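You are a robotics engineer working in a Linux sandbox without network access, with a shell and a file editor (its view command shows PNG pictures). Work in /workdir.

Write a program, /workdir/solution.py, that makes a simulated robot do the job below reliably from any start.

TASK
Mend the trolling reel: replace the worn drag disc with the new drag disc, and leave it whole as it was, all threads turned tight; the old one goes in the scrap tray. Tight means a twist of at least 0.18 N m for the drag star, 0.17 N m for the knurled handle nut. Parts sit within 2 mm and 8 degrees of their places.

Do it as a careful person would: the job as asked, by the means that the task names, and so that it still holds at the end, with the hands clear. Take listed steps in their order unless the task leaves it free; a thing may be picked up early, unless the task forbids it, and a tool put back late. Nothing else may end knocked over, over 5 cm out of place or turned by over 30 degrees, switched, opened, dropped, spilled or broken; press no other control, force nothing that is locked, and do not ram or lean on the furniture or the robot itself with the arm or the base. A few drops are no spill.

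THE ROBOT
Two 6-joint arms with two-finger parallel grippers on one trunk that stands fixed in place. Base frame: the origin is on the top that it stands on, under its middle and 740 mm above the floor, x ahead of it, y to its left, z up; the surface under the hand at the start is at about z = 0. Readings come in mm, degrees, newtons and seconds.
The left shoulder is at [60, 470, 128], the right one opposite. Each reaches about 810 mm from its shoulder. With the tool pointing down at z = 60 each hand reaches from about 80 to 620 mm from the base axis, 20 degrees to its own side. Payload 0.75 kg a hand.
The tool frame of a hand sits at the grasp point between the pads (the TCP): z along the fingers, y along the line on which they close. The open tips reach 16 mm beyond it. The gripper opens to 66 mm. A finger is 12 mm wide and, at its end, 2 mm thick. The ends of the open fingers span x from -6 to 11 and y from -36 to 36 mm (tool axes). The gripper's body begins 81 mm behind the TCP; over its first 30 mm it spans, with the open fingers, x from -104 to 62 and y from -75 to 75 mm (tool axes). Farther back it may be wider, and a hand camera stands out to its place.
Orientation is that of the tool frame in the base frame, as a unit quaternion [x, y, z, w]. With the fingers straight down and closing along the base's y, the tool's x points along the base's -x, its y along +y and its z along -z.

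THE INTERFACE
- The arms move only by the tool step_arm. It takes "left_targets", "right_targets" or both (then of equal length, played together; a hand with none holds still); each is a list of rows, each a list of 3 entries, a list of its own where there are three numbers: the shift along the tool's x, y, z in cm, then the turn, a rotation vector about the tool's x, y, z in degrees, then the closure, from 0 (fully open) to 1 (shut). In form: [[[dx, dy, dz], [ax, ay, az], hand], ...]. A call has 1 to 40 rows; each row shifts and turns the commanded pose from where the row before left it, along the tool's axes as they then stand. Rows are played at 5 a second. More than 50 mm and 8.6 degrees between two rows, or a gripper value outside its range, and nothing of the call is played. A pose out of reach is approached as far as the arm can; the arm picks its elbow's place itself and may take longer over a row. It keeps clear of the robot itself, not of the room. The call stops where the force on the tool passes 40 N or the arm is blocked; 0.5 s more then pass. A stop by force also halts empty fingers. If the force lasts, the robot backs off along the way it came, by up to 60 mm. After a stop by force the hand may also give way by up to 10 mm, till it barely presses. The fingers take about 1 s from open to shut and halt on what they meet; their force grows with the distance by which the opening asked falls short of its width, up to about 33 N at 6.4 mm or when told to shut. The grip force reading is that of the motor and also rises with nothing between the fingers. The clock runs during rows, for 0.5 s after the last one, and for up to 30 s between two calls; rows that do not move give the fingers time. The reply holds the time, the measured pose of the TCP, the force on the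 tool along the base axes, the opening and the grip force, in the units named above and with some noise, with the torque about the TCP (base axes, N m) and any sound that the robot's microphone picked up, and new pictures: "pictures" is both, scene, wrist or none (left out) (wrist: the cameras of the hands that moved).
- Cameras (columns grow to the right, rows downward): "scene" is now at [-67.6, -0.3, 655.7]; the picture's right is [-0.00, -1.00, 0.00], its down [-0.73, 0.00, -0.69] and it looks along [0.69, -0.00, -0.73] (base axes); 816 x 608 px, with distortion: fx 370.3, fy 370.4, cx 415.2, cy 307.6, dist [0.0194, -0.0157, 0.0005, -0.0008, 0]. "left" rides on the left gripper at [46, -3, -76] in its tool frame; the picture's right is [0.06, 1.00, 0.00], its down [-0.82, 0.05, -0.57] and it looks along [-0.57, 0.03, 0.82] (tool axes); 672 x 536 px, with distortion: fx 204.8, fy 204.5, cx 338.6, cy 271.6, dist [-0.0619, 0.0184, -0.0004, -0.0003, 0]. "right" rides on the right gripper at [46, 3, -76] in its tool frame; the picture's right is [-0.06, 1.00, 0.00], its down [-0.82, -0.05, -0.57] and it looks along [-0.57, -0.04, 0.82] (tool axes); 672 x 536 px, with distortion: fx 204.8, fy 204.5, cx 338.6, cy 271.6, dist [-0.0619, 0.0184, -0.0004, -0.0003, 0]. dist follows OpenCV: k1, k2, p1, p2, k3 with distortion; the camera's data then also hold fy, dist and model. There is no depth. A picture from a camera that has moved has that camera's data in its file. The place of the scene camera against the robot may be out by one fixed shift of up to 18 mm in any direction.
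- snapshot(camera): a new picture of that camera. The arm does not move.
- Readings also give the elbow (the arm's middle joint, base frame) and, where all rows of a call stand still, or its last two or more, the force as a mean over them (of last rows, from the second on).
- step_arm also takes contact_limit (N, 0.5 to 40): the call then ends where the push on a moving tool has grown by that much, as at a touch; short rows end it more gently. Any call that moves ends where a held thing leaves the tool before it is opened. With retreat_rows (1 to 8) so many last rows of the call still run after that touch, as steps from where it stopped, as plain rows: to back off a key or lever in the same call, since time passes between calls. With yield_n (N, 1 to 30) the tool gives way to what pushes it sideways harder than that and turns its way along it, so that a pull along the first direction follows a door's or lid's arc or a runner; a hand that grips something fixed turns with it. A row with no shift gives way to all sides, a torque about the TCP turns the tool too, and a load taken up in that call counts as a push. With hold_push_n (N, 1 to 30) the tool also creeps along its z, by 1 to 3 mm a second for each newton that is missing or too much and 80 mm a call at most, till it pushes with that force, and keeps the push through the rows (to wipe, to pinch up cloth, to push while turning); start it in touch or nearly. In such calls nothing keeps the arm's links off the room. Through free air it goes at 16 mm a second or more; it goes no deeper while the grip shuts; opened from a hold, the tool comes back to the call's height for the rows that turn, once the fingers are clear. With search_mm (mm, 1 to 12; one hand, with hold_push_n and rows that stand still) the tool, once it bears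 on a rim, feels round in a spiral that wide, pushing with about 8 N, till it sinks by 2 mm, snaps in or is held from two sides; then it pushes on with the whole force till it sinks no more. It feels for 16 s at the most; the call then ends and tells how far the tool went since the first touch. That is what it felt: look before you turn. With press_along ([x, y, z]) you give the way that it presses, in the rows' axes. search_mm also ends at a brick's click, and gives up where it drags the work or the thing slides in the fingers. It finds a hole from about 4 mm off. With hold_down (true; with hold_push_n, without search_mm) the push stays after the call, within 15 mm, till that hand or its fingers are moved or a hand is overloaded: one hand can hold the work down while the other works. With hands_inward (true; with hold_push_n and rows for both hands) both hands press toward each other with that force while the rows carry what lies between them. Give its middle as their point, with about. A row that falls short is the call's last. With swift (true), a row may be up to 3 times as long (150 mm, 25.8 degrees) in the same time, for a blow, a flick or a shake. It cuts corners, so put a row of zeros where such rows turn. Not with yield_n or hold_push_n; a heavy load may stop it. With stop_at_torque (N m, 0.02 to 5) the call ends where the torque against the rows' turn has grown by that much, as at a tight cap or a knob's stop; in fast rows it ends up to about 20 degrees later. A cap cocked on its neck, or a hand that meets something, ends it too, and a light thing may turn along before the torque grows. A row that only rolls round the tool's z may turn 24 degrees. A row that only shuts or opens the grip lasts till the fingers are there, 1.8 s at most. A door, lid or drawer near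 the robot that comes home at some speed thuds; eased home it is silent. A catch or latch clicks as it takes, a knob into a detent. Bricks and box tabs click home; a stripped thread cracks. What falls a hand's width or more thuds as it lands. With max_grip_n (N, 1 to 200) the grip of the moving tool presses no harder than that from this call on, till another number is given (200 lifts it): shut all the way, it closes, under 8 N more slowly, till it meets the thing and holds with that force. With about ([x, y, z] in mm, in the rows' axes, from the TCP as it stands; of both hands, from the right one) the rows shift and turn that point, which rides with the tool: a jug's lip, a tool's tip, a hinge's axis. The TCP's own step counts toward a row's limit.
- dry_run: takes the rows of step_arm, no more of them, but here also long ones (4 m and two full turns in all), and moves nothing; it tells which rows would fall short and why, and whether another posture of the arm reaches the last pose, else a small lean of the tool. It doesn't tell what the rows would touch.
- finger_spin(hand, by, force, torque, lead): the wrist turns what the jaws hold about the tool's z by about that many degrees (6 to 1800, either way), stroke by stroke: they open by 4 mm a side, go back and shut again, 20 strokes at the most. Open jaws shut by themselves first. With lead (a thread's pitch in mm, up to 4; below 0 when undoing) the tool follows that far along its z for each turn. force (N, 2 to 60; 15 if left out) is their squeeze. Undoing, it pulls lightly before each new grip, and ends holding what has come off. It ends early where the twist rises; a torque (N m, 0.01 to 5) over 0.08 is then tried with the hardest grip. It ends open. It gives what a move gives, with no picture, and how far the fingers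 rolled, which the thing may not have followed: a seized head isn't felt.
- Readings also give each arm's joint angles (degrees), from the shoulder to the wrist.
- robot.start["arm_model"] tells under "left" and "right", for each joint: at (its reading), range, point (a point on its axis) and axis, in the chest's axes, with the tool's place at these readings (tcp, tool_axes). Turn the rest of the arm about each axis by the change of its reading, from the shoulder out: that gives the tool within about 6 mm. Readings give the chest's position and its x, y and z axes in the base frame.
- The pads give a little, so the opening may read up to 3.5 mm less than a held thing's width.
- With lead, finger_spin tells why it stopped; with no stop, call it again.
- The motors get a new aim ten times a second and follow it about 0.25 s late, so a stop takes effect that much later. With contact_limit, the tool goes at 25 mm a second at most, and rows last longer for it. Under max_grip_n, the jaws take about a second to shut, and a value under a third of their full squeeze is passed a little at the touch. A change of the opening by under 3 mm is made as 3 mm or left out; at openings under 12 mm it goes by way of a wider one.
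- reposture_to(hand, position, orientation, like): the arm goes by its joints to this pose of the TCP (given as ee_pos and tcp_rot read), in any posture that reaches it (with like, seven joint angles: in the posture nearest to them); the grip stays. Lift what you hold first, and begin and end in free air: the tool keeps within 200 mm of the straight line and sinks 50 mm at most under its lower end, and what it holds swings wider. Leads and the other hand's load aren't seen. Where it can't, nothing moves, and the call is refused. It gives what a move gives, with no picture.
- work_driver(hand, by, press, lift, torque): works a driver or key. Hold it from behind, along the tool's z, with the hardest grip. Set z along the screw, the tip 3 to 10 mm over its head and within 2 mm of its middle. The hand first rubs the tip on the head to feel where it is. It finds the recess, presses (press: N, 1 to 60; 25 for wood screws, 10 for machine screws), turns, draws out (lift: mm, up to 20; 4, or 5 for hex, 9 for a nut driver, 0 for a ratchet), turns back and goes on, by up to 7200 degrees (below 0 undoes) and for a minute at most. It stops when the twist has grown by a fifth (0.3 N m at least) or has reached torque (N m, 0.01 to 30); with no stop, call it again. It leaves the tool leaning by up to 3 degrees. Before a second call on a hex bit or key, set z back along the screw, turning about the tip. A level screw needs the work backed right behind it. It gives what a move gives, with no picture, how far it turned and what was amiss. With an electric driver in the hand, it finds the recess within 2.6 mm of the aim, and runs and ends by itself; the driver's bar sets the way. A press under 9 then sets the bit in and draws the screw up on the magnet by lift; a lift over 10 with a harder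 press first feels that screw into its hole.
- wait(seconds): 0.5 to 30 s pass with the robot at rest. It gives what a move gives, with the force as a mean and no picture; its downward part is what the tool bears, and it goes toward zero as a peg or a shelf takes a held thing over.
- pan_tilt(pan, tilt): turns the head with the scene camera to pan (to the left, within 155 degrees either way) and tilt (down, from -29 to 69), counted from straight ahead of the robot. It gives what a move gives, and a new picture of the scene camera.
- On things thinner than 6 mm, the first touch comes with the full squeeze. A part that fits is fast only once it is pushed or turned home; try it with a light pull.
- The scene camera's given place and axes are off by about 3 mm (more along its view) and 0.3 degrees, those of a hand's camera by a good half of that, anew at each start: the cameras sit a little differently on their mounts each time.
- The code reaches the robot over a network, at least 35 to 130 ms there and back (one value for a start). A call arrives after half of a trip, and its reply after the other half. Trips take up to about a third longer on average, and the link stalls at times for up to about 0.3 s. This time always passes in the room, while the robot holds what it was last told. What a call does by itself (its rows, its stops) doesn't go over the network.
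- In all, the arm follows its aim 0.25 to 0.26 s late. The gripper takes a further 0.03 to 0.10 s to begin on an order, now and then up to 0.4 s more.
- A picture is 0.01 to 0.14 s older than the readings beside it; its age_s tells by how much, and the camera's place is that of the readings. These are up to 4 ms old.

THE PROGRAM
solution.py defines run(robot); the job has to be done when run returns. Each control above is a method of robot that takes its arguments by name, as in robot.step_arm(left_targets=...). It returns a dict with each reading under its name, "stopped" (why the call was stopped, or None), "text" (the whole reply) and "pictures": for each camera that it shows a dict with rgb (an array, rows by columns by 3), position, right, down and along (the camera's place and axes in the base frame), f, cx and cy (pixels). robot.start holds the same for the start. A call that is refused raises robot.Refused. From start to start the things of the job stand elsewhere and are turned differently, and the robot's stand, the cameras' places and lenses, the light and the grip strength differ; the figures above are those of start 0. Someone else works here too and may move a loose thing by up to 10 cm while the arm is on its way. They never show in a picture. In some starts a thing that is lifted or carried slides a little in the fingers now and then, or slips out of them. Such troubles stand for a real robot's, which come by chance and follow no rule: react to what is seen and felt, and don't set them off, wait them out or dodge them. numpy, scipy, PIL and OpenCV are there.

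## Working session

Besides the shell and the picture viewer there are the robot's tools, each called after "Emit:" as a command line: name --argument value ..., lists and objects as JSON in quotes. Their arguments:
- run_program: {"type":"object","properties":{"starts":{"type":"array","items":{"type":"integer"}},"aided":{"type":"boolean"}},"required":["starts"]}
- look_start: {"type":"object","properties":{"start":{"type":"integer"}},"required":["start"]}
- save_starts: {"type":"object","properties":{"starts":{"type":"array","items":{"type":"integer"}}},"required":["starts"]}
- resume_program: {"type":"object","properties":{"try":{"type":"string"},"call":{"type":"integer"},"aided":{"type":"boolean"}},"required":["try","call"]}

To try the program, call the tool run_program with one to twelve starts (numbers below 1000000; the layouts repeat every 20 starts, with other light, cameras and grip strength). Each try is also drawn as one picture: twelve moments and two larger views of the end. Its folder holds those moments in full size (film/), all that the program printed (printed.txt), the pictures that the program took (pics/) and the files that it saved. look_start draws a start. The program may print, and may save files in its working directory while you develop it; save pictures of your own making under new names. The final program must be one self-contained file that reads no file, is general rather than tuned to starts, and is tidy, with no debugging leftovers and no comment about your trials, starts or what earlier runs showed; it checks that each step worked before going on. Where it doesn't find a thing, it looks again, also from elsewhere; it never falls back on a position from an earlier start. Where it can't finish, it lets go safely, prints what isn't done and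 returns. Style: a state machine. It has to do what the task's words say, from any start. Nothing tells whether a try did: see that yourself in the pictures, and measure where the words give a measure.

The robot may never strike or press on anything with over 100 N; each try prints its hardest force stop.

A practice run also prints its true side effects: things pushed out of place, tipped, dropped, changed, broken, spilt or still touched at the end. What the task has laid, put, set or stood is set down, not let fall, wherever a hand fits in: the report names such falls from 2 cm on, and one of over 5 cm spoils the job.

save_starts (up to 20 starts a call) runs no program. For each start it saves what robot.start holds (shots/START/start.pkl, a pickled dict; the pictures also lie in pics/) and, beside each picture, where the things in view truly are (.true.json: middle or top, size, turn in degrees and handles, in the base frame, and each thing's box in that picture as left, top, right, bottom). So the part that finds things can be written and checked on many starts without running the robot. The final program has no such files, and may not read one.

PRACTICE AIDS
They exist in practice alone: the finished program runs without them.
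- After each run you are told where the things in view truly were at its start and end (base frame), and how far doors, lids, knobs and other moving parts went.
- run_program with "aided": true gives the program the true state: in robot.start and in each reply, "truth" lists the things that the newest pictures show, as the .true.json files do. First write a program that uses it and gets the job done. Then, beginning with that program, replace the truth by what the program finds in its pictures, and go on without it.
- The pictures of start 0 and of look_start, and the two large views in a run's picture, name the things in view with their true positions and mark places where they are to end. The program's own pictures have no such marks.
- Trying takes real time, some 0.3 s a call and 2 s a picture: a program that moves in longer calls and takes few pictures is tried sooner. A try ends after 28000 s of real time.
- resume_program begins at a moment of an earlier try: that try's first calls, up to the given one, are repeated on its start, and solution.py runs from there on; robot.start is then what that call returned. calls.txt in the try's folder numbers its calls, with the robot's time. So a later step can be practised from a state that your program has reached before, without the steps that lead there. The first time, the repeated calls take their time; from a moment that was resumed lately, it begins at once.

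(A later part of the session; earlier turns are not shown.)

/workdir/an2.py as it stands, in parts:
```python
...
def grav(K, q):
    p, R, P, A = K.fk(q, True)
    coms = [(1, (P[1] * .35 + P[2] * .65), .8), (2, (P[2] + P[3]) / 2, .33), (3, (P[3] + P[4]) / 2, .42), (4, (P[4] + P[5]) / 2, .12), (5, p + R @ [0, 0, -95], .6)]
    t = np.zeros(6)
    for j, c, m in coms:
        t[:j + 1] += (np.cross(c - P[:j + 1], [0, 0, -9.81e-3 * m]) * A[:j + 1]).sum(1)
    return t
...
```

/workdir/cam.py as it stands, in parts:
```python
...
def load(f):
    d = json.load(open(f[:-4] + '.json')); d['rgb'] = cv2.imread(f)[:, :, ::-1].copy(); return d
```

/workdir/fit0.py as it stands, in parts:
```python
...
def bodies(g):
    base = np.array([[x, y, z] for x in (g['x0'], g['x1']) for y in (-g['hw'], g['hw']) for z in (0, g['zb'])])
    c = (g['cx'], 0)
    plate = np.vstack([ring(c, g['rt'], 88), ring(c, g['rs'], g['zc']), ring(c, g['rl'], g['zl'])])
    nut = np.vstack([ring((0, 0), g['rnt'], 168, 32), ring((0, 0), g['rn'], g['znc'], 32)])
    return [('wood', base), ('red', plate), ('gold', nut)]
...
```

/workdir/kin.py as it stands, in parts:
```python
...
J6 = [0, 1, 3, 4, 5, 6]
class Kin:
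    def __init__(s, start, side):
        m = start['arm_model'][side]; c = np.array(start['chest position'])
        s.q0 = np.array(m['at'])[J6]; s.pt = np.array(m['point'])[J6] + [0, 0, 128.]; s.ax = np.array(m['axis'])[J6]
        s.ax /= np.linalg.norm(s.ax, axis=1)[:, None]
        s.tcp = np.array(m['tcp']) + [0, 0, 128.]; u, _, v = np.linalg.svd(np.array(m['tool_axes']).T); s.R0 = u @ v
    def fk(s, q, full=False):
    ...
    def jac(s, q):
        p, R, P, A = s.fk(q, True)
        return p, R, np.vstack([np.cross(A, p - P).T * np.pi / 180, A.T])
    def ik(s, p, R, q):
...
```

```bash
cd /workdir; cat > an3.py <<'EOF'
from kin import *
from scipy.optimize import least_squares
import fit0
from an2 import grav
g, D = pickle.load(open('fit0.pkl', 'rb'))
B = fit0.bodies(g)
for s in (0, 5, 19):
    st, L = pickle.load(open(f'runs/003_start{s}/log.pkl', 'rb'))
    K = Kin(st, 'left')
    Ds = [d for d in D if d['s'] == s]
    Ms = []
    for d in Ds:
        r = d['r']; Rt = Rot.from_quat(r['left_tcp_rot']).as_matrix(); Ms.append(np.r_[Rt.T @ (d['cam'].p - r['left_ee_pos']), Rot.from_matrix(Rt.T @ d['cam'].R).as_rotvec(degrees=True)])
    m = np.mean(Ms, 0); mp, mR = m[:3], Rot.from_rotvec(m[3:], degrees=True).as_matrix()
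    for d in Ds:
        r = d['r']; q = np.array(r['left_joint angles'])[J6]
        Rr = d['cam'].R @ mR.T; d['q'] = K.ik(d['cam'].p - Rr @ mp, Rr, q); d['tau'] = grav(K, d['q'])
    Ds = [d for d in Ds if len(d['M']) == 3 and len(d['M'][0][1]) > 30 and len(d['M'][1][1]) > 65]
    def res(x, mode):
        out = []
        for d in Ds:
            q = d['q'] + x[:6] + x[6:12] * d['tau']
            if 'g' in mode: q = q + x[27:33] * (d['q'] - K.q0) / 57
            p, R, P, A = K.fk(q, True)
            if 'l' in mode: p = p + x[23] * (P[2] - P[1]) / 300 + x[24] * (P[4] - P[2]) / 300
            if 't' in mode:
                T = Rot.from_rotvec([x[21], x[22], 0], degrees=True).as_matrix(); p = T @ (p - P[0]) + P[0]; R = T @ R
            cp = p + R @ (mp + x[12:15]); cR = R @ Rot.from_rotvec(x[15:18], degrees=True).as_matrix() @ mR
            dR = d['R'] @ cR.T; piv = np.array([0, 0, 130.])
            dp = piv + (d['p'] - piv) * (1 + x[25] * ('s' in mode) / 100)
            e = (dR @ (piv + d['C'] + x[18:21] * ('p' in mode) - cp) + dp) - piv
            out.append(np.r_[e, Rot.from_matrix(dR).as_rotvec(degrees=True)])
        return np.array(out)
    for mode in ('', 'p', 's', 'pt', 'pl', 'ps', 'ptl', 'ptlsg'):
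        pri = np.r_[[3] * 6, [.5] * 6, [2] * 3, [.3] * 3, [5] * 3, [1] * 2, [3] * 2, [2] * 2, [1] * 6]
        r = least_squares(lambda x: np.r_[(res(x, mode) / [.2, .2, .3, .1, .1, .1]).ravel(), x / pri], np.zeros(33), loss='soft_l1', max_nfev=15)
        e = res(r.x, mode); x = r.x
        print(s, mode, len(Ds), 'cost', round(r.cost), 'mad', np.median(abs(e),0)*1.48)
        if mode in ('pt','ptlsg'): print('   off', x[:6], 'c', x[6:12], 'mount', mp + x[12:15], x[15:18], 'reel', x[18:21], 'tilt', x[21:23], 'len', x[23:25], 'scale', x[25:26], 'g', x[27:])
EOF
python3 an3.py | tr -s ' '
```

```text
0 34 cost 199 mad [0.27 0.44 0.49 0.08 0.26 0.13]
0 p 34 cost 109 mad [0.17 0.19 0.44 0.07 0.22 0.06]
0 s 34 cost 199 mad [0.46 0.29 0.41 0.07 0.26 0.15]
0 pt 34 cost 90 mad [0.18 0.24 0.31 0.07 0.17 0.07]
 off [ 0.03 -0.19 -0.52 -0.52 -0.88 -1.02] c [-0. 0.02 0.03 -0.18 0.07 0. ] mount [ 46.69 -1.32 -72.69] [-0.06 -0.02 1.32] reel [4.82 1.35 0.28] tilt [ 0.29 -0.33] len [0. 0.] scale [0.] g [0. 0. 0. 0. 0. 0.]
0 pl 34 cost 106 mad [0.16 0.15 0.47 0.07 0.24 0.06]
0 ps 34 cost 105 mad [0.15 0.15 0.45 0.08 0.24 0.06]
0 ptl 34 cost 79 mad [0.17 0.15 0.3 0.09 0.17 0.05]
0 ptlsg 34 cost 74 mad [0.18 0.11 0.25 0.07 0.17 0.04]
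 off [ 0.13 -0.66 -0.09 -0.46 -0.56 -3.28] c [ 0. 0.12 -0.16 -0.02 0.24 0. ] mount [ 46.45 -3.12 -73.31] [-0.06 -0.05 -1.02] reel [3.1 1.89 1.8 ] tilt [ 0.36 -0.33] len [-1.34 -1.01] scale [-0.59] g [-0.07 -0.31 0.28 0.16 0.17 0.03]
5 34 cost 202 mad [0.44 0.45 0.33 0.12 0.15 0.09]
5 p 34 cost 235 mad [0.26 0.68 0.38 0.18 0.18 0.1 ]
5 s 34 cost 235 mad [0.49 0.62 0.74 0.13 0.2 0.1 ]
5 pt 34 cost 234 mad [0.29 0.66 0.4 0.15 0.22 0.08]
 off [-1.01 -0.35 -0.14 0.83 2.39 1.28] c [-0. 0. -0.11 0.16 0.22 0. ] mount [ 47.09 -3.38 -75.86] [-0.35 0.26 -0.93] reel [-0.31 0.18 -0.61] tilt [-0.11 -0. ] len [0. 0.] scale [0.] g [0. 0. 0. 0. 0. 0.]
5 pl 34 cost 213 mad [0.4 0.55 0.43 0.15 0.18 0.11]
5 ps 34 cost 109 mad [0.22 0.21 0.28 0.12 0.14 0.05]
5 ptl 34 cost 225 mad [0.32 0.58 0.41 0.22 0.23 0.09]
5 ptlsg 34 cost 100 mad [0.26 0.17 0.28 0.11 0.12 0.06]
 off [-0.31 -0.11 -0.34 1.23 2.31 2.85] c [ 0. 0.02 0.06 -0.02 0.11 0. ] mount [ 47.99 -1.92 -74.69] [-0.15 -0.05 -0. ] reel [-6.99 -2.12 -0.71] tilt [-0.29 -0.34] len [0.66 0.45] scale [-1.09] g [-0.37 -0.27 -0.28 -0.5 0.03 -0.01]
19 34 cost 274 mad [0.39 0.32 0.77 0.17 0.21 0.19]
19 p 34 cost 277 mad [0.44 0.38 0.79 0.12 0.22 0.21]
19 s 34 cost 265 mad [0.47 0.26 0.75 0.14 0.22 0.2 ]
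19 pt 34 cost 194 mad [0.33 0.35 0.4 0.08 0.16 0.07]
 off [-1.87 -0.07 0.03 3.47 0.93 1.26] c [-0. 0.05 0.13 0.26 0.41 0. ] mount [ 48.82 -3.92 -75.33] [-0.24 0.07 -0.31] reel [-0.91 -0.58 0.01] tilt [-0.07 -1.25] len [0. 0.] scale [0.] g [0. 0. 0. 0. 0. 0.]
19 pl 34 cost 283 mad [0.44 0.5 0.7 0.14 0.22 0.22]
19 ps 34 cost 264 mad [0.48 0.26 0.77 0.13 0.23 0.2 ]
19 ptl 34 cost 193 mad [0.34 0.37 0.47 0.07 0.17 0.08]
19 ptlsg 34 cost 368 mad [0.74 0.71 0.87 0.17 0.2 0.28]
 off [-1.17 -0.09 -0.04 2.29 0.88 1.15] c [ 0. -0.03 0.18 0.07 0.21 0. ] mount [ 47.33 -3.33 -75.12] [-0.01 0.28 -0.92] reel [ 0.02 0. -0.08] tilt [-0.15 -0.22] len [0.03 0.02] scale [-0.37] g [-0.06 -0. -0.2 -0.11 -0.11 0.1 ]
```

```bash
cd /workdir; cat > an4.py <<'EOF'
from kin import *
from an2 import grav
for s in (0, 5, 19):
    st, L = pickle.load(open(f'runs/003_start{s}/log.pkl', 'rb'))
    K = Kin(st, 'left'); rec = []; qp = None
    for r in L:
        if r['cmd'][2]: break
        q = np.array(r['left_joint angles'])[J6]
        q = K.ik(np.array(r['left_ee_pos']), K.fk(q)[1], q); qc = K.ik(r['cmd'][0], r['cmd'][1], q)
        J = K.jac(q)[2]; F = np.array(r['left_mean force']); M = np.array(r['left_moment'])
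        tau = J[:3].T @ F * 180 / np.pi / 1000 + J[3:].T @ M
        if qp is not None: rec.append((q, q - qc, tau, grav(K, q), q - qp, qc))
        qp = q
    q, lag, tau, g, dq, qc = map(np.array, zip(*rec)); print('start', s, len(q))
    for j in range(6):
        A = np.c_[np.ones(len(q)), tau[:, j], g[:, j] - g[:, j].mean()]; x = np.linalg.lstsq(A, lag[:, j], rcond=1e-3)[0]
        m = abs(dq[:, j]) > .5; sg = np.sign(dq[m, j])
        A2 = np.c_[np.ones(m.sum()), sg, g[m, j] - g[:, j].mean(), sg * (g[m, j] - g[:, j].mean())]; x2 = np.linalg.lstsq(A2, lag[m, j], rcond=1e-2)[0]
        print(j, 'lag~tau', x, 'res %.2f' % (lag[:, j] - A @ x).std(), ' lag~sign', x2, 'res %.2f' % (lag[m, j] - A2 @ x2).std(), m.sum(), 'g %.2f' % g[:, j].mean(), 'tau fr %.2f +- %.2f' % (np.mean(tau[m, j] * sg), np.std(tau[m, j] * sg)))
    if s == 0:
        for i in range(56, 56 + 56, 2): print(qc[i, :3] - qc[55, :3], qc[i, 4:] - qc[55, 4:], '|', q[i, :3] - qc[55, :3], q[i, 4:] - qc[55, 4:], '|', tau[i])
EOF
python3 an4.py | tr -s ' '
```

```text
start 0 140
0 lag~tau [0.11 0.76 0. ] res 0.13 lag~sign [ 0.1 -0.2 0. 0. ] res 0.12 40 g 0.00 tau fr -0.17 +- 0.22
1 lag~tau [ 0.41 -0.22 0.09] res 0.37 lag~sign [ 0.31 -0.53 0.21 -0.09] res 0.16 42 g 4.66 tau fr 0.56 +- 0.41
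2 lag~tau [-0.07 0.15 -1.24] res 0.18 lag~sign [-0.05 -0.43 -1.24 0.78] res 0.21 51 g 3.46 tau fr -3.02 +- 0.58
3 lag~tau [-0.21 0.13 0.48] res 0.13 lag~sign [-0.17 -0.15 -0.7 -0.85] res 0.23 26 g 0.00 tau fr -0.06 +- 0.16
4 lag~tau [ 0.17 -0.02 1.65] res 0.16 lag~sign [ 0.11 -0.02 1.4 -0.14] res 0.22 44 g -0.01 tau fr 0.93 +- 1.47
5 lag~tau [0.22 2.63 0. ] res 0.11 lag~sign [ 0.19 -0.34 0. -0. ] res 0.14 46 g 0.00 tau fr -0.12 +- 0.02
[-0.12 0.13 -0.15] [ 0.03 -0.12] | [0.23 0.71 0.09] [0.17 0.48] | [0.09 1.7 2.45 0.13 0.65 0.09]
[-0.35 0.38 -0.46] [ 0.08 -0.35] | [ 0.17 0.75 -0.12] [0.24 0.32] | [0.31 1.41 2.7 0.33 0.99 0.15]
[-0.59 0.63 -0.77] [ 0.13 -0.59] | [-0.14 0.73 -0.34] [ 0.28 -0.09] | [0.43 0.97 2.88 0.31 1.34 0.13]
[-0.82 0.89 -1.08] [ 0.19 -0.82] | [-0.49 0.72 -0.61] [ 0.25 -0.35] | [0.14 0.89 3.45 0.16 1.79 0.13]
[-0.82 0.89 -1.08] [ 0.19 -0.82] | [-0.67 0.79 -0.8 ] [ 0.38 -0.43] | [0.04 0.54 2.33 0.07 1.34 0.03]
[-0.59 0.63 -0.77] [ 0.13 -0.59] | [-0.66 0.74 -0.76] [ 0.29 -0.52] | [-0.09 0.05 0.09 -0.04 0.09 -0.09]
[-0.35 0.38 -0.46] [ 0.08 -0.35] | [-0.62 0.78 -0.81] [ 0.4 -0.57] | [-0.3 -0.33 -1.05 -0.22 -0.5 -0.11]
[-0.12 0.13 -0.15] [ 0.03 -0.12] | [-0.27 0.72 -0.68] [ 0.23 -0.23] | [-0.34 -0.51 -2.78 -0.26 -1.58 -0.11]
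[ 0.12 -0.13 0.15] [-0.03 0.12] | [ 0.05 0.74 -0.38] [0.2 0.09] | [-0.25 -0.28 -3.23 -0.25 -2.03 -0.12]
[ 0.36 -0.38 0.45] [-0.08 0.36] | [ 0.15 0.5 -0.15] [0.21 0.2 ] | [-0.21 -0.27 -3.34 -0.16 -2.15 -0.11]
[ 0.6 -0.63 0.75] [-0.13 0.6 ] | [0.36 0.19 0.31] [0.07 0.5 ] | [-0.23 -0.34 -3.53 -0.2 -2.2 -0.11]
[ 0.6 -0.63 0.75] [-0.13 0.6 ] | [0.62 0.05 0.48] [-0.06 0.67] | [-0.07 -0.05 -2.49 -0.04 -1.69 -0.07]
[ 0.36 -0.38 0.45] [-0.08 0.36] | [0.62 0.02 0.49] [-0.05 0.67] | [ 0.07 0.5 0.01 0.09 -0.35 0.06]
[ 0.12 -0.13 0.15] [-0.03 0.12] | [0.53 0.1 0.34] [0.13 0.68] | [0.28 0.77 1.46 0.24 0.48 0.1 ]
[-0.11 -0.14 0.17] [-0.03 -0.11] | [0.18 0.14 0.13] [0.3 0.32] | [0.29 0.93 2.28 0.24 0.96 0.11]
[-0.32 -0.42 0.51] [-0.09 -0.32] | [0.05 0.13 0.17] [0.26 0.09] | [ 0.29 0.22 -0.3 0.21 -0.22 0.12]
[-0.53 -0.7 0.84] [-0.14 -0.53] | [-0.15 0.09 0.2 ] [ 0.18 -0. ] | [ 0.2 -0.37 -2.9 0.19 -1.7 0.11]
[-0.75 -0.98 1.18] [-0.19 -0.75] | [-0.37 -0.01 0.44] [ 0.14 -0.22] | [ 0.29 -0.27 -3.31 0.24 -2.14 0.11]
[-0.75 -0.98 1.18] [-0.19 -0.75] | [-0.4 -0.21 0.65] [ 0.12 -0.26] | [ 0.26 -0.26 -3.27 0.2 -2.1 0.1 ]
[-0.53 -0.7 0.84] [-0.14 -0.53] | [-0.43 -0.27 0.73] [ 0.01 -0.28] | [ 0.08 0.12 -1.07 0.11 -0.74 0.03]
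[-0.32 -0.42 0.51] [-0.09 -0.32] | [-0.41 -0.26 0.7 ] [ 0.03 -0.27] | [-0.17 0.51 0.93 -0.13 0.37 -0.03]
[-0.11 -0.14 0.17] [-0.03 -0.11] | [-0.21 -0.32 0.63] [ 0.05 -0.17] | [-0.33 0.77 3.21 -0.26 1.78 -0.15]
[ 0.11 0.14 -0.17] [0.03 0.11] | [-0.08 -0.08 0.15] [ 0.19 -0.03] | [-0.2 0.72 3.08 -0.19 1.72 -0.13]
[ 0.31 0.43 -0.52] [0.09 0.31] | [ 0.11 0.17 -0.07] [0.27 0.26] | [-0.29 0.8 3.29 -0.19 1.75 -0.09]
[ 0.52 0.71 -0.86] [0.15 0.52] | [ 0.32 0.5 -0.51] [0.37 0.47] | [-0.16 0.83 3.38 -0.12 1.91 -0.1 ]
[ 0.52 0.71 -0.86] [0.15 0.52] | [ 0.5 0.64 -0.64] [0.37 0.65] | [ 0.01 0.54 2.45 -0.04 1.45 -0.08]
[ 0.31 0.43 -0.52] [0.09 0.31] | [ 0.5 0.57 -0.56] [0.25 0.65] | [-0.08 0.02 -0.26 -0.09 -0.09 -0. ]
[ 0.11 0.14 -0.17] [0.03 0.11] | [ 0.47 0.58 -0.57] [0.25 0.62] | [ 0.29 -0.26 -1.37 0.21 -0.71 0.12]
start 5 7
0 lag~tau [0.1 0.32 0. ] res 0.07 lag~sign [ 0.16 -0.16 0. 0. ] res 0.00 1 g 0.00 tau fr -0.29 +- 0.00
1 lag~tau [ 0.4 -0. -0.54] res 0.05 lag~sign [-0.03 -0.03 -0.03 -0.03] res 0.00 1 g 5.94 tau fr 1.25 +- 0.00
2 lag~tau [0.11 0.14 1.98] res 0.12 lag~sign [ 0.1 -0.35 0.33 -0.34] res 0.03 4 g 3.44 tau fr -2.48 +- 0.80
3 lag~tau [-0.19 0.33 -2.77] res 0.01 lag~sign [-0.06 -0.06 0. 0. ] res 0.00 1 g -0.00 tau fr 0.01 +- 0.00
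4 lag~tau [-0.05 0.05 1.07] res 0.08 lag~sign [-0.09 -0.04 -1.24 -1.24] res 0.01 4 g -0.02 tau fr 1.42 +- 0.90
5 lag~tau [0.06 3.29 0. ] res 0.15 lag~sign [ 0.09 -0.33 0. -0. ] res 0.13 5 g 0.00 tau fr -0.09 +- 0.02
start 19 6
0 lag~tau [-0.1 -0.06 0. ] res 0.03 lag~sign [0. 0. 0. 0.] res nan 0 g 0.00 tau fr nan +- nan
1 lag~tau [ 0.99 -0.06 8.73] res 0.11 lag~sign [ 0.68 -0.68 0.95 -0.95] res 0.00 2 g 7.16 tau fr 0.75 +- 0.11
2 lag~tau [0.31 0.26 4.75] res 0.13 lag~sign [-0.13 -0.68 1.42 1.42] res 0.00 3 g 3.42 tau fr -3.18 +- 1.16
3 lag~tau [ 0.07 -0.13 -78.38] res 0.01 lag~sign [0. 0. 0. 0.] res nan 0 g -0.00 tau fr nan +- nan
4 lag~tau [-0.09 -0.17 0. ] res 0.09 lag~sign [ 0.27 -0.25 -0. 0. ] res 0.07 3 g -0.01 tau fr 2.32 +- 1.54
5 lag~tau [0.06 2.18 0. ] res 0.21 lag~sign [ 0.05 -0.41 0. -0. ] res 0.04 4 g -0.00 tau fr -0.11 +- 0.03
numpy/_core/_methods.py:222: RuntimeWarning: Degrees of freedom <= 0 for slice
  ret = _var(a, axis=axis, dtype=dtype, out=out, ddof=ddof,
numpy/_core/_methods.py:180: RuntimeWarning: invalid value encountered in divide
  arrmean = um.true_divide(arrmean, div, out=arrmean,
numpy/_core/_methods.py:214: RuntimeWarning: invalid value encountered in scalar divide
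  ret = ret.dtype.type(ret / rcount)
numpy/_core/fromnumeric.py:3860: RuntimeWarning: Mean of empty slice.
  return _methods._mean(a, axis=axis, dtype=dtype,
numpy/_core/_methods.py:144: RuntimeWarning: invalid value encountered in scalar divide
  ret = ret.dtype.type(ret / rcount)
```

```bash
mkdir -p /workdir/src; cd /workdir/src; cat > a_head.py <<'EOF'
import cv2
import numpy as np
from scipy.spatial.transform import Rotation

DOWN = np.diag([-1.0, 1.0, -1.0])
UP = np.array([0.0, 0.0, 1.0])
TIP = 16.0
FULL_OPENING = 66.0


class Trouble(Exception):
    """A step did not work and cannot be put right."""


def turn(vector):
    return Rotation.from_rotvec(vector, degrees=True).as_matrix()


def angles(matrix):
    return Rotation.from_matrix(matrix).as_rotvec(degrees=True)


def about_z(degrees):
    return turn([0.0, 0.0, degrees])


def wrap(degrees, period=360.0):
    return (degrees + period / 2) % period - period / 2


def yaw_of(hand):
    """Turn of a hand about the vertical, counted from DOWN."""
    return float(np.degrees(np.arctan2(-hand[0, 1], hand[1, 1])))


def square_up(matrix):
    u, _, v = np.linalg.svd(matrix)
    return u @ v


def length(vector):
    return float(np.linalg.norm(vector))


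EOF
cat > b_arm.py <<'EOF'
# ---------------------------------------------------------------- the arm

JOINTS = [0, 1, 3, 4, 5, 6]


class Chain:
    """The arm's nominal geometry."""

    def __init__(self, start, side):
        model = start["arm_model"][side]
        chest = np.array(start["chest position"])
        chest[:2] = np.where(abs(chest[:2]) < 1, 0, chest[:2])
        self.home = np.array(model["at"])[JOINTS]
        self.limits = np.array(model["range"])[JOINTS]
        self.points = np.array(model["point"])[JOINTS] + chest
        axes = np.array(model["axis"])[JOINTS]
        self.axes = axes / np.linalg.norm(axes, axis=1)[:, None]
        self.tcp = np.array(model["tcp"]) + chest
        self.tool = square_up(np.array(model["tool_axes"]).T)

    def links(self, q):
        turns = turn(self.axes * (q - self.home)[:, None])
        rot, shift = np.eye(3), np.zeros(3)
        points, axes = np.empty((6, 3)), np.empty((6, 3))
        for i in range(6):
            points[i], axes[i] = rot @ self.points[i] + shift, rot @ self.axes[i]
            rot = rot @ turns[i]
            shift = points[i] - rot @ self.points[i]
        return rot @ self.tcp + shift, rot @ self.tool, points, axes

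    def pose(self, q):
        return self.links(q)[:2]

    def jacobian(self, q):
        p, _, points, axes = self.links(q)
        return np.vstack([np.cross(axes, p - points).T * np.pi / 180, axes.T])

    def weight(self, q):
        """Gravity's torque on shoulder and elbow, about a usual value."""
        p, _, points, axes = self.links(q)
        middles = np.array([0.35 * points[1] + 0.65 * points[2], (points[2] + points[4]) / 2, (points[4] + p) / 2])
        loads = np.outer([7.8e-3, 7.4e-3, 7.1e-3], -UP)
        return np.array([np.cross(middles - points[1], loads).sum(0) @ axes[1] - 5.5,
                         np.cross(middles[1:] - points[2], loads[1:]).sum(0) @ axes[2] - 3.4])

    def solve(self, p, rot, q, pose=None):
        """Joint angles near q that give the pose, or None."""
        q = np.array(q, float)
        for _ in range(40):
            p_now, rot_now = (pose or self.pose)(q)
            error = np.r_[p - p_now, angles(rot @ rot_now.T)]
            if abs(error).max() < 0.01:
                return q
            step = np.linalg.lstsq(self.jacobian(q), error, rcond=1e-6)[0]
            q += step * min(1.0, 15.0 / abs(step).max())
        return None


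class Calibration:
    """Where hand and camera truly are for given joint readings, learnt from views of the reel.

    Terms: turn and shift of the arm's foot, joint offsets, joint gains, sag of
    shoulder and elbow, and shift and turn of the camera on its mount.
    """

    SPREAD = np.r_[0.8, 0.8, 1.5, 12, 12, 3, 2.5, 1.0, 1.0, 2.5, 2.5, 3.0, [0.4] * 6, 0.15, 0.2, [1.8] * 3, [0.2] * 3]
    UNMODELLED = np.array([0.3, 0.3, 0.4, 0.08, 0.08, 0.06])

    def __init__(self, chain, mount):
        self.chain, self.mount = chain, mount
        self.terms = np.zeros(len(self.SPREAD))
        self.prior, self.spread = self.terms.copy(), self.SPREAD.copy()
        self.views = []
        self.anchors, self.weights = np.zeros((0, 3)), np.zeros((0, 6))

    def _hand(self, q, x):
        true_q = q + x[6:12] + x[12:18] * (q - self.chain.home) / 57.3
        true_q[1:3] += x[18:20] * self.chain.weight(q)
        p, rot = self.chain.pose(true_q)
        foot, lean = self.chain.points[0], turn(x[:3])
        return foot + x[3:6] + lean @ (p - foot), lean @ rot

    def mounted(self, x=None):
        x = self.terms if x is None else x
        return self.mount[0] + x[20:23], turn(x[23:26]) @ self.mount[1]

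    def _kernel(self, a, b):
        return np.exp(-((a[:, None] - b[None]) ** 2).sum(-1) / (2 * 90.0 ** 2))

    def hand(self, q):
        p, rot = self._hand(q, self.terms)
        rest = self._kernel(p[None], self.anchors)[0] @ self.weights
        return p + rest[:3], turn(rest[3:]) @ rot

    def camera(self, q):
        p, rot = self.hand(q)
        offset, tilt = self.mounted()
        return p + rot @ offset, rot @ tilt

    def _miss(self, view, x):
        q, seen_p, seen_rot, _ = view
        p, rot = self._hand(q, x)
        offset, tilt = self.mounted(x)
        hand_rot = seen_rot @ tilt.T
        return np.r_[seen_p - hand_rot @ offset - p, angles(hand_rot @ rot.T)]

    def add(self, q, seen_p, seen_rot, covariance):
        """Take in a camera pose; covariance is that of the hand's shift and turn."""
        twins = [i for i, v in enumerate(self.views) if abs(v[0] - q).max() < 4]
        if len(twins) > 1:
            del self.views[twins[0]]
        self.views = self.views[-45:] + [(q.copy(), seen_p, seen_rot, covariance)]
        n = len(self.views)
        self.anchors = np.array([self._hand(v[0], self.terms)[0] for v in self.views])
        field = np.kron(self._kernel(self.anchors, self.anchors), np.diag(self.UNMODELLED ** 2))
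        trust = np.ones(n)
        for _ in range(2 if n < 4 else 1):
            miss = np.concatenate([self._miss(v, self.terms) for v in self.views])
            slope = np.vstack([self._slope(v) for v in self.views])
            gap = miss + slope @ (self.terms - self.prior)
            for _ in range(4):
                total = field + (slope * self.spread ** 2) @ slope.T
                for i, v in enumerate(self.views):
                    total[6 * i:6 * i + 6, 6 * i:6 * i + 6] += v[3] / trust[i]
                alpha = np.linalg.solve(total, gap)
                rest = alpha.reshape(n, 6)
                scores = np.array([a @ v[3] @ a / t ** 2 for a, v, t in zip(rest, self.views, trust)])
                trust = np.minimum(1.0, 10.0 / np.maximum(scores, 1e-6))
            self.terms = self.prior + self.spread ** 2 * (slope.T @ alpha)
        self.weights = alpha.reshape(n, 6) * self.UNMODELLED ** 2

    def _slope(self, view):
        q = view[0]
        p, rot = self._hand(q, self.terms)
        jac = self.chain.jacobian(q + self.terms[6:12])
        lever = lambda arm: np.cross(np.eye(3), arm).T * np.pi / 180
        zero, one = np.zeros((3, 3)), np.eye(3)
        offset = rot @ self.mounted()[0]
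        return np.hstack([np.vstack([lever(p - self.chain.points[0]), one]), np.vstack([one, zero]),
                          jac, jac * (q - self.chain.home) / 57.3, jac[:, 1:3] * self.chain.weight(q),
                          np.vstack([rot, zero]), np.vstack([lever(-offset) @ rot, rot])])


class Friction:
    """Per joint: reading = command + bias + sag * load - slack * direction, learnt as the arm moves."""

    def __init__(self):
        self.x = np.array([[0, 0.22, 0], [0.45, 0.58, 0.2], [0, 0.47, 0], [0, 0.3, 0], [0, 0.2, 0], [0, 0.36, 0]])
        self.cov = np.array([np.diag([0.3, 0.08, 0.06]) ** 2 for _ in range(6)])
        self.cov[[0, 3, 4, 5], 2, 2] = 0

    @staticmethod
    def _rows(load, direction):
        return np.c_[np.ones(6), -direction, [0, load[0], load[1], 0, 0, 0]]

    def lag(self, load, direction):
        return (self._rows(load, direction) * self.x).sum(1)

    def learn(self, load, direction, lag, moved):
        rows = self._rows(load, direction)
        for j in range(6):
            self.cov[j, 0, 0] += 0.03 ** 2
            surprise = lag[j] - rows[j] @ self.x[j]
            if moved[j] or surprise * direction[j] < 0:
                gain = self.cov[j] @ rows[j] / (rows[j] @ self.cov[j] @ rows[j] + 0.1 ** 2)
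                self.x[j] += gain * surprise
                self.cov[j] -= np.outer(gain, rows[j] @ self.cov[j])
        self.x[:, 1] = np.clip(self.x[:, 1], 0.05, 1.2)

    def doubt(self):
        self.cov[:, 0, 0] += 0.4 ** 2


class Arm:
    """One arm, moved by true poses of its TCP."""

    def __init__(self, robot, side):
        self.robot, self.side = robot, side
        self.chain = Chain(robot.start, side)
        self.friction = Friction()
        self.closure = 1 - robot.start[side + "_gripper_width"] / FULL_OPENING
        self.closure = min(1.0, max(0.0, self.closure))
        self.q = None
        self.read(robot.start)
        self.command = self.q.copy()
        self.heading = np.zeros(6)
        p, rot = self.chain.pose(self.q)
        picture = robot.start["pictures"].get(side) or robot.snapshot(camera=side)["pictures"][side]
        view = View(picture)
        self.calibration = Calibration(self.chain, (rot.T @ (view.p - p), rot.T @ view.rot))

    def read(self, reply):
        self.reply = reply
        rough = np.array(reply[self.side + "_joint angles"])[JOINTS]
        p, rot = self.chain.pose(rough)
        read_rot = Rotation.from_quat(reply[self.side + "_tcp_rot"]).as_matrix()
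        error = np.r_[np.array(reply[self.side + "_ee_pos"]) - p, angles(read_rot @ rot.T), np.zeros(6)]
        scale = np.r_[[10.0] * 3, [20.0] * 3, [25.0] * 6]
        system = np.vstack([self.chain.jacobian(rough), np.eye(6)]) * scale[:, None]
        self.q = rough + np.linalg.lstsq(system, error * scale, rcond=None)[0]
        self.width = reply[self.side + "_gripper_width"]
        self.force = np.array(reply.get(self.side + "_mean force", reply[self.side + "_wrist_force"]))
        self.twist = float(np.array(reply[self.side + "_moment"]) @ read_rot[:, 2])

    def pose(self):
        return self.calibration.hand(self.q)

    def joints_for(self, p, rot, near=None):
        q = self.chain.solve(np.asarray(p, float), rot, self.q if near is None else near, self.calibration.hand)
        if q is None or (q < self.chain.limits[:, 0] + 3).any() or (q > self.chain.limits[:, 1] - 3).any():
            return None
        return q

    def rebase(self):
        """After a call that moved the command by itself: take it to lie where the arm is."""
        self.heading = np.zeros(6)
        self.command = self.q - self.friction.lag(self.chain.weight(self.q), self.heading)
        self.friction.doubt()

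    def play(self, commands, still=0, **options):
        """Run joint commands as rows of step_arm; tells whether all were run to the end."""
        rows = []
        for command in commands:
            (p0, rot0), (p1, rot1) = self.chain.pose(self.command), self.chain.pose(command)
            swing = angles(rot0.T @ rot1)
            n = int(max(1, np.ceil(length(p1 - p0) / 48), np.ceil(length(swing) / 8.4)))
            for i in range(n):
                shift = (rot0 @ turn(swing * i / n)).T @ (p1 - p0) / n
                rows.append([(shift / 10).tolist(), (swing / n).tolist(), self.closure])
            self.command = command
        rows += [[[0, 0, 0], [0, 0, 0], self.closure]] * still
        while rows:
            batch, rows = rows[:40], rows[40:]
            extra = {k: v for k, v in options.items() if k != "pictures" or not rows}
            self.read(self.robot.step_arm(**{self.side + "_targets": batch}, **extra))
            if self.reply["stopped"] or any("out of reach" in key for key in self.reply):
                self.rebase()
                return False
        return True

    def line(self, points, speed=150.0, spin=40.0):
        """Joint angles, one set a row, along straight lines through poses given as (position, yaw or matrix)."""
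        p0, rot0 = self.pose()
        q, path = self.q, []
        for p1, rot1 in points:
            p1 = np.asarray(p1, float)
            if np.isscalar(rot1):
                sweep, rot1 = rot1 - self.yaw(q), about_z(rot1) @ DOWN
            else:
                sweep = wrap(yaw_of(rot1) - yaw_of(rot0))
            lean = angles(rot0.T @ about_z(-sweep) @ rot1)
            n = int(max(1, np.ceil(length(p1 - p0) * 5 / speed), np.ceil((abs(sweep) + length(lean)) * 5 / spin)))
            for f in np.arange(1, n + 1) / n:
                q = self.joints_for(p0 + f * (p1 - p0), about_z(f * sweep) @ rot0 @ turn(f * lean), q)
                if q is None:
                    return None
                path.append(q)
            p0, rot0 = p1, rot1
        return path

    def yaw(self, q=None):
        """The hand's yaw, not wrapped: it follows the wrist's roll through its whole range."""
        q = self.q if q is None else q
        _, _, points, axes = self.chain.links(q)
        reach = points[4] - points[0]
        rough = np.degrees(np.arctan2(reach[1], reach[0])) + q[5] * np.sign(axes[5, 2])
        return rough + wrap(yaw_of(self.calibration.hand(q)[1]) - rough)

    def follow(self, path, free=True, still=1, **options):
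        before, last, commands = self.q, self.q, []
        for q in path:
            self.heading = np.where(abs(q - last) > 0.02, np.sign(q - last), self.heading * (last is not before))
            commands.append(q - self.friction.lag(self.chain.weight(q), self.heading))
            last = q
        heading = self.heading
        done = self.play(commands, still, **options)
        if done and free:
            recent = path[-4] if len(path) > 3 else before
            moved = ((self.q - recent) * heading > 0.12) & ((path[-1] - recent) * heading > 0)
            self.friction.learn(self.chain.weight(self.q), heading, self.q - self.command, moved)
        return done

    def move(self, *points, speed=150.0, spin=40.0, **options):
        path = self.line(points, speed, spin)
        if path is None:
            raise Trouble("a pose is out of the %s arm's reach" % self.side)
        return self.follow(path, **options)

    def settle(self, p, yaw, within=0.35, tries=4, height=0.7):
        """Close in on a pose in free air; the last bit is made up by the waist and the wrist."""
        rot = about_z(yaw) @ DOWN if np.isscalar(yaw) else yaw
        for _ in range(tries):
            p_now, rot_now = self.pose()
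            error = np.r_[p - p_now, angles(rot @ rot_now.T)]
            if length(error[:2]) < within and abs(error[2]) < height and length(error[3:5]) < 0.6 and abs(error[5]) < 1:
                return True
            scale = np.array([10, 10, 2.5 / height, 4, 4, 2])
            system = np.vstack([self.chain.jacobian(self.q) * scale[:, None], np.diag([0.5, 5, 4, 3, 0.5, 0.5])])
            step = np.linalg.lstsq(system, np.r_[error * scale, np.zeros(6)], rcond=None)[0]
            self.follow([self.q + np.where(abs(step) > 0.025, step, 0)])
        return False

    def set_opening(self, width, **options):
        self.closure = float(np.clip(1 - width / FULL_OPENING, 0, 1))
        self.play([], still=2, **options)

    def picture(self):
        reply = self.robot.snapshot(camera=self.side)
        view = View(reply["pictures"][self.side])
        view.p, view.rot = self.calibration.camera(self.q)
        return view


EOF
cat > c_vision.py <<'EOF'
# ---------------------------------------------------------------- pictures


class View:
    """A picture, balanced on the grey of the bench, with its camera."""

    def __init__(self, picture):
        self.rgb = picture["rgb"]
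        self.p = np.array(picture["position"], float)
        self.rot = square_up(np.array([picture["right"], picture["down"], picture["along"]], float).T)
        self.matrix = np.array([[picture["f"], 0, picture["cx"]],
                                [0, picture.get("fy", picture["f"]), picture["cy"]], [0, 0, 1.0]])
        self.dist = np.array(picture.get("dist", np.zeros(5)), float)
        image = self.rgb.astype(np.float32)
        rows = slice(0, 220, 4) if self.matrix[0, 0] < 260 else slice(image.shape[0] // 3, None, 4)
        pixels = image[rows, ::4].reshape(-1, 3)
        plain = (np.ptp(pixels, axis=1) < 0.3 * pixels.max(1)) & (pixels.sum(1) > 200)
        self.image = image / np.median(pixels[plain] if plain.sum() > 50 else pixels + 1, axis=0)

    def project(self, points, pose=None):
        p, rot = pose or (self.p, self.rot)
        local = (np.asarray(points, float) - p) @ rot
        depth = np.maximum(local[..., 2], 1e-3)
        x, y = local[..., 0] / depth, local[..., 1] / depth
        r2 = np.minimum(x * x + y * y, 8.0)
        k1, k2, p1, p2, k3 = self.dist
        radial = 1 + r2 * (k1 + r2 * (k2 + r2 * k3))
        u = x * radial + 2 * p1 * x * y + p2 * (r2 + 2 * x * x)
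        v = y * radial + p1 * (r2 + 2 * y * y) + 2 * p2 * x * y
        return np.stack([u, v], -1) * self.matrix[[0, 1], [0, 1]] + self.matrix[:2, 2]

    def rays(self, pixels):
        flat = cv2.undistortPointsIter(np.asarray(pixels, float).reshape(-1, 1, 2), self.matrix, self.dist,
                                       None, None, (cv2.TERM_CRITERIA_COUNT, 25, 0)).reshape(-1, 2)
        return np.c_[flat, np.ones(len(flat))] @ self.rot.T

    def at_height(self, pixels, z):
        rays = self.rays(pixels)
        return self.p + rays * (z - self.p[2]) / np.minimum(rays[:, 2:], -1e-3)

    def sample(self, pixels, image=None):
        pixels = np.asarray(pixels, np.float32)
        return cv2.remap(self.image if image is None else image, pixels[..., 0], pixels[..., 1], cv2.INTER_LINEAR)


def colours(c):
    r, g, b = c[..., 0], c[..., 1], c[..., 2]
    total, span = r + g + b + 1e-3, c.max(-1) - c.min(-1)
    return {"red": (r > 0.52 * total) & (g - b < 0.22 * (r - b)) & (r - g > 0.1),
            "wood": (r - b > 0.18 * total) & (g - b > 0.25 * (r - b)) & (g - b < 0.58 * (r - b)) & (total > 0.45),
            "gold": (r - b > 0.25 * total) & (g - b > 0.5 * (r - b)) & (g < r) & (total > 0.45),
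            "grey": (span < 0.07 * total) & (total > 1.2),
            "dark": (total < 1.0) & (span < 0.09)}


def ring(radius, z, middle=(0.0, 0.0), n=48):
    a = np.arange(n) * 2 * np.pi / n
    return np.c_[middle[0] + radius * np.cos(a), middle[1] + radius * np.sin(a), np.full(n, float(z))]


def lathe(profile, middle=(0.0, 0.0), n=48):
    return np.vstack([ring(radius, z, middle, n) for radius, z in profile])


def block(xs, ys, zs):
    return np.array([[x, y, z] for x in xs for y in ys for z in zs], float)


def outline(view, points, pose=None, gap=2.5):
    """The silhouette of a convex body: points on the body, their pixels and the outward normals there."""
    p, rot = pose or (view.p, view.rot)
    local = (points - p) @ rot
    if local[:, 2].min() < 8:
        return np.zeros((0, 3)), np.zeros((0, 2)), np.zeros((0, 2))
    flat = (local[:, :2] / local[:, 2:] * view.matrix[0, 0]).astype(np.float32)
    first = cv2.convexHull(flat, returnPoints=False).ravel()
    second = np.roll(first, -1)
    spans = np.linalg.norm(flat[first] - flat[second], axis=1)
    counts = np.clip(np.round(spans / gap), 1, 80).astype(int)
    which = np.repeat(np.arange(len(first)), counts)
    f = np.concatenate([(np.arange(k) + 0.5) / k for k in counts])
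    keep = (spans[which] < 12) | (np.minimum(f, 1 - f) * spans[which] > 2.5)
    a, b = points[first[which[keep]]], points[second[which[keep]]]
    on_body = a + (b - a) * f[keep, None]
    pixels = view.project(on_body, pose)
    along = view.project(on_body + (b - a) * 1e-3, pose) - pixels
    normals = np.c_[along[:, 1], -along[:, 0]] / (np.linalg.norm(along, axis=1)[:, None] + 1e-12)
    return on_body, pixels, normals


EDGE_MIX = {"wood": np.array([1.0, 0.0, -1.0]), "red": np.array([0.26, -0.63, 0.37]), "gold": np.array([0.0, 1.0, -1.0])}


def colour_edges(view, pixels, normals, kind, reach):
    """Along each normal, where a colour ends: offsets in pixels, and which of them were found."""
    steps = np.arange(-reach - 3, reach + 3.01, 0.5)
    profile = view.sample(pixels[:, None] + normals[:, None] * steps[None, :, None])
    seen = colours(profile)
    inside = seen[kind].astype(int)
    outside = (seen["grey"] if kind == "wood" else ~seen[kind] & ~seen["dark"]).astype(int)
    m = len(steps) - 12
    votes = sum(inside[:, i:i + m] + outside[:, i + 9:i + 9 + m] for i in range(4))
    level = profile @ EDGE_MIX[kind]
    if kind == "red":
        level = level / (profile.sum(-1) + 0.3)
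    score = np.where(votes >= 7, level[:, 4:4 + m] - level[:, 8:8 + m], -1)
    best, each = score.argmax(1), np.arange(len(pixels))
    window = level[each[:, None], best[:, None] + np.arange(13)]
    high, low = window[:, 1:3].mean(1), window[:, 10:12].mean(1)
    filled = ((window[:, 3:10] - low[:, None]) / np.maximum(high - low, 1e-3)[:, None]).sum(1)
    return steps[best + 6] + (filled - 3.5) / 2, (score[each, best] > 0) & (high - low > 0.02)


def robust_fit(residual, spread, scale, rounds=5):
    """Gauss-Newton from zero with a Cauchy loss; gives the values, their information and the residuals."""
    x = np.zeros(len(spread))
    errors = residual(x)
    slope = np.array([(residual(step) - errors) / 0.01 for step in np.eye(len(x)) * 0.01]).T
    for _ in range(rounds):
        weighted = slope.T / (1 + (errors / scale) ** 2)
        information = weighted @ slope
        prior = (0.5 / np.asarray(spread, float)) ** 2
        x -= np.linalg.solve(information + np.diag(prior), weighted @ errors + prior * x)
        errors = residual(x)
    return x, information, errors


# ---------------------------------------------------------------- the reel's fixed body

BOARD = block((-48.0, 121.0), (-70.0, 70.0), (0.0, 9.8))
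SIDE_PLATE = lathe([(49.8, 88.0), (51.9, 84.6), (49.7, 76.7)], (19.2, 0.0), 72)
NUT_TOP = lathe([(9.5, 168.0), (12.3, 164.0)], n=32)


class Reel:
    """The reel's place: its shaft stands on `foot`, its board runs along `yaw`."""

    def __init__(self, foot, yaw):
        self.foot, self.yaw = np.array([foot[0], foot[1], 0.0]), yaw
        self.rot = about_z(yaw)
        self.nut_on = True

    def place(self, points):
        return np.asarray(points, float) @ self.rot.T + self.foot

    def axis(self, z):
        return self.foot + z * UP

    def rough_pose(self, view, reach=45):
        """The camera's pose, turned so that board and side plate fall on their colours."""
        seen = {k: v.astype(np.float32) for k, v in colours(cv2.blur(view.image, (3, 3))).items()}
        masks = np.zeros((2,) + view.image.shape[:2], np.float32)
        for mask, body in zip(masks, (SIDE_PLATE, BOARD)):
            pixels = outline(view, self.place(body))[1]
            if len(pixels) > 2:
                cv2.fillPoly(mask, [np.clip(pixels, -2000, 2000).astype(np.int32)], 1)
        masks[1][masks[0] > 0] = 0
        gains = (seen["red"] - 0.5 * seen["grey"] - seen["wood"], seen["wood"] - seen["grey"])
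        score = sum(cv2.matchTemplate(np.pad(g, reach), m, cv2.TM_CCORR) for g, m in zip(gains, masks))
        middle = view.project(self.place(SIDE_PLATE.mean(0)))
        found, expected = view.rays([middle + cv2.minMaxLoc(score)[3] - reach, middle])
        swing = np.cross(found, expected) / length(found) / length(expected)
        return view.p, turn(np.degrees(swing)) @ view.rot

    def fit(self, view, pivot, rough=False):
        """The camera's true pose and its covariance (shift of `pivot`, turn), or None."""
        pose = self.rough_pose(view) if rough else (view.p, view.rot)
        bodies = [("wood", BOARD), ("red", SIDE_PLATE)] + [("gold", NUT_TOP)] * self.nut_on
        for reach in (8, 6, 4, 2, 2) if rough else (4, 2, 2):
            found, counts = [], []
            for kind, body in bodies:
                points, pixels, normals = outline(view, self.place(body), pose)
                if len(points) == 0:
                    return None
                offsets, good = colour_edges(view, pixels, normals, kind, reach)
                local = (points - self.foot) @ self.rot
                if kind == "wood":
                    good &= local[:, 0] < 75
                if kind == "gold":
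                    good &= (local[:, 2] > 166) | (((points - self.foot) * (pose[0] - points))[:, :2].sum(1) < 0)
                found.append(np.c_[points, pixels + normals * offsets[:, None], normals][good])
                counts.append(good.sum())
            if min(counts[:2]) < 25:
                return None
            found = np.vstack(found)

            def shifted(x, p=pose[0], rot=pose[1]):
                return pivot + x[:3] + turn(x[3:]) @ (p - pivot), turn(x[3:]) @ rot

            def residual(x):
                return ((view.project(found[:, :3], shifted(x)) - found[:, 3:5]) * found[:, 5:]).sum(1)

            x, information, errors = robust_fit(residual, [10, 10, 10, 5, 5, 5], reach / 5)
            pose = shifted(x)
        if np.median(abs(errors)) > 0.4:
            return None
        covariance = np.linalg.inv(information + 1e-4 * np.eye(6)) + np.diag([0.1, 0.1, 0.15, 0.04, 0.04, 0.04]) ** 2
        return pose[0], pose[1], covariance


EOF
cat > x_common.py <<'EOF'
import pickle
np.set_printoptions(precision=2, suppress=True, linewidth=220)
LOG = open('log.txt', 'w')
SHOTS = []
def log(*a): print(*a, file=LOG, flush=True)
def state(a, tag, goal=None):
    p, R = a.pose()
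    log(tag, 't', a.reply['time'], 'p', p, *(('err', p - goal) if goal is not None else ()), 'tilt', R[:2, 2] * 57.3, 'yaw %.1f' % a.yaw(), 'w', a.width, 'f', a.force, 'tw %.2f' % a.twist, 'lag', a.q - a.command, a.reply['stopped'] or '')
def look(a, reel, tag, rough=False, learn=True):
    v = a.picture(); p, R = a.pose()
    r = reel.fit(v, p, rough) if learn else None
    if r is not None:
        dR = r[1] @ v.rot.T
        log('  look', tag, 'innov', r[0] + dR @ (p - v.p) - p, angles(dR), 'sd', np.sqrt(np.diag(r[2])))
        a.calibration.add(a.q, *r)
        v.p, v.rot = a.calibration.camera(a.q)
    elif learn: log('  look', tag, 'FAILED')
    SHOTS.append(dict(tag=tag, rgb=v.rgb, position=v.p, right=v.rot[:, 0], down=v.rot[:, 1], along=v.rot[:, 2], f=v.matrix[0, 0], fy=v.matrix[1, 1], cx=v.matrix[0, 2], cy=v.matrix[1, 2], dist=v.dist, hand=a.pose(), width=a.width, q=a.q, fit=r, mount=a.calibration.mounted(), truth=a.reply.get('truth'), side=a.side))
    return v
def tell(a, *names):
    for t in a.reply.get('truth') or []:
        if any(n in t['name'] for n in names): log('   truth', t['name'], t.get('centre'), t['size'], 'yaw', t['yaw'], 'tilt', t.get('tilt'), t.get('foot_top_z'))
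def extra(a):
    log('   text:', [l for l in a.reply['text'].split('\n') if not l.startswith(('right_', 'left_', 'chest', 'head', 'time'))])
EOF
cat > x1.py <<'EOF'
def run(robot):
    try: work(robot)
    finally: pickle.dump(SHOTS, open('shots.pkl', 'wb'))
def calibrate(robot):
    a = Arm(robot, 'left')
    T = {t['name']: t for t in robot.start['truth']}
    reel = Reel(T['knurled handle nut']['centre'], 0.)
    a.move((reel.axis(240), 0.)); look(a, reel, 'c0', True)
    for i, (d, yaw) in enumerate([([0, 0, 215], -90.), ([20, 90, 215], -60.), ([-50, 90, 230], 0.), ([-60, -50, 215], 0.), ([0, 0, 215], 70.), ([0, 0, 205], 0.)]):
        g = reel.place(d); a.move((g, yaw)); state(a, 'cal', g); look(a, reel, 'c%d' % (i + 1), i < 2)
    log('terms', a.calibration.terms, '\nfriction', a.friction.x.T)
    return a, reel
def work(robot):
    a, reel = calibrate(robot)
    a.set_opening(40)
    g = reel.axis(192); a.move((g, 0.)); state(a, 'hover', g)
    a.settle(g, 0.); state(a, 'settled', g); look(a, reel, 'hover')
    g = reel.axis(171); a.move((g, 0.), speed=40); state(a, 'down', g)
    a.settle(g, 0.); state(a, 'settled', g); look(a, reel, 'open')
    a.set_opening(0); state(a, 'shut', g); look(a, reel, 'shut', learn=False)
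    for k in range(3):
        a.read(robot.finger_spin(hand='left', by=-720, force=25, lead=-1.0)); state(a, 'spin', g); extra(a); tell(a, 'nut', 'crank')
        look(a, reel, 'spun', learn=False); tell(a, 'nut', 'crank')
        if a.width < 27: break
EOF
cd ..; cat src/a_head.py src/b_arm.py src/c_vision.py src/x_common.py src/x1.py > solution.py
```

```text
(no output)
```

Emit:
run_program --starts '[0]' --aided true

```text
start 0: the program ran to its end; ended at 136 s after 28 calls; force stops 0; side effects: reel handle is still touched; reel nut is still touched; picture: runs/004_start0/film.png
truly, at the start (base frame, mm): new drag disc middle [262.0, 64.0, 19.0], turned -88.0 degrees; drag spring stack middle [300.0, 200.0, 118.0], turned -90.0 degrees; crank handle middle [300.0, 200.0, 160.0], turned -90.0 degrees; gear cover middle [300.0, 200.0, 99.0], turned -90.0 degrees; drag star middle [300.0, 200.0, 138.0], turned -90.0 degrees; knurled handle nut middle [300.0, 200.0, 160.0], turned -90.0 degrees; scrap tray top [372.0, -72.0, 4.0], turned -106.0 degrees; white stand middle [262.0, 64.0, 8.0], turned -88.0 degrees; leaflet middle [613.0, 183.0, 133.0], turned -98.0 degrees
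truly, at the end (base frame, mm): new drag disc middle [262.0, 64.0, 19.0], turned -88.0 degrees; drag spring stack middle [300.0, 200.0, 118.0], turned -90.0 degrees; crank handle middle [300.0, 200.0, 160.0], turned -81.0 degrees; gear cover middle [300.0, 200.0, 99.0], turned -90.0 degrees; drag star middle [300.0, 200.0, 138.0], turned -90.0 degrees; knurled handle nut middle [300.0, 200.0, 161.0], turned 66.0 degrees; scrap tray top [372.0, -72.0, 4.0], turned -106.0 degrees; white stand middle [262.0, 64.0, 8.0], turned -88.0 degrees; leaflet middle [613.0, 183.0, 133.0], turned -98.0 degrees; scrap tray middle [372.0, -72.0, 11.0], turned -106.0 degrees
```

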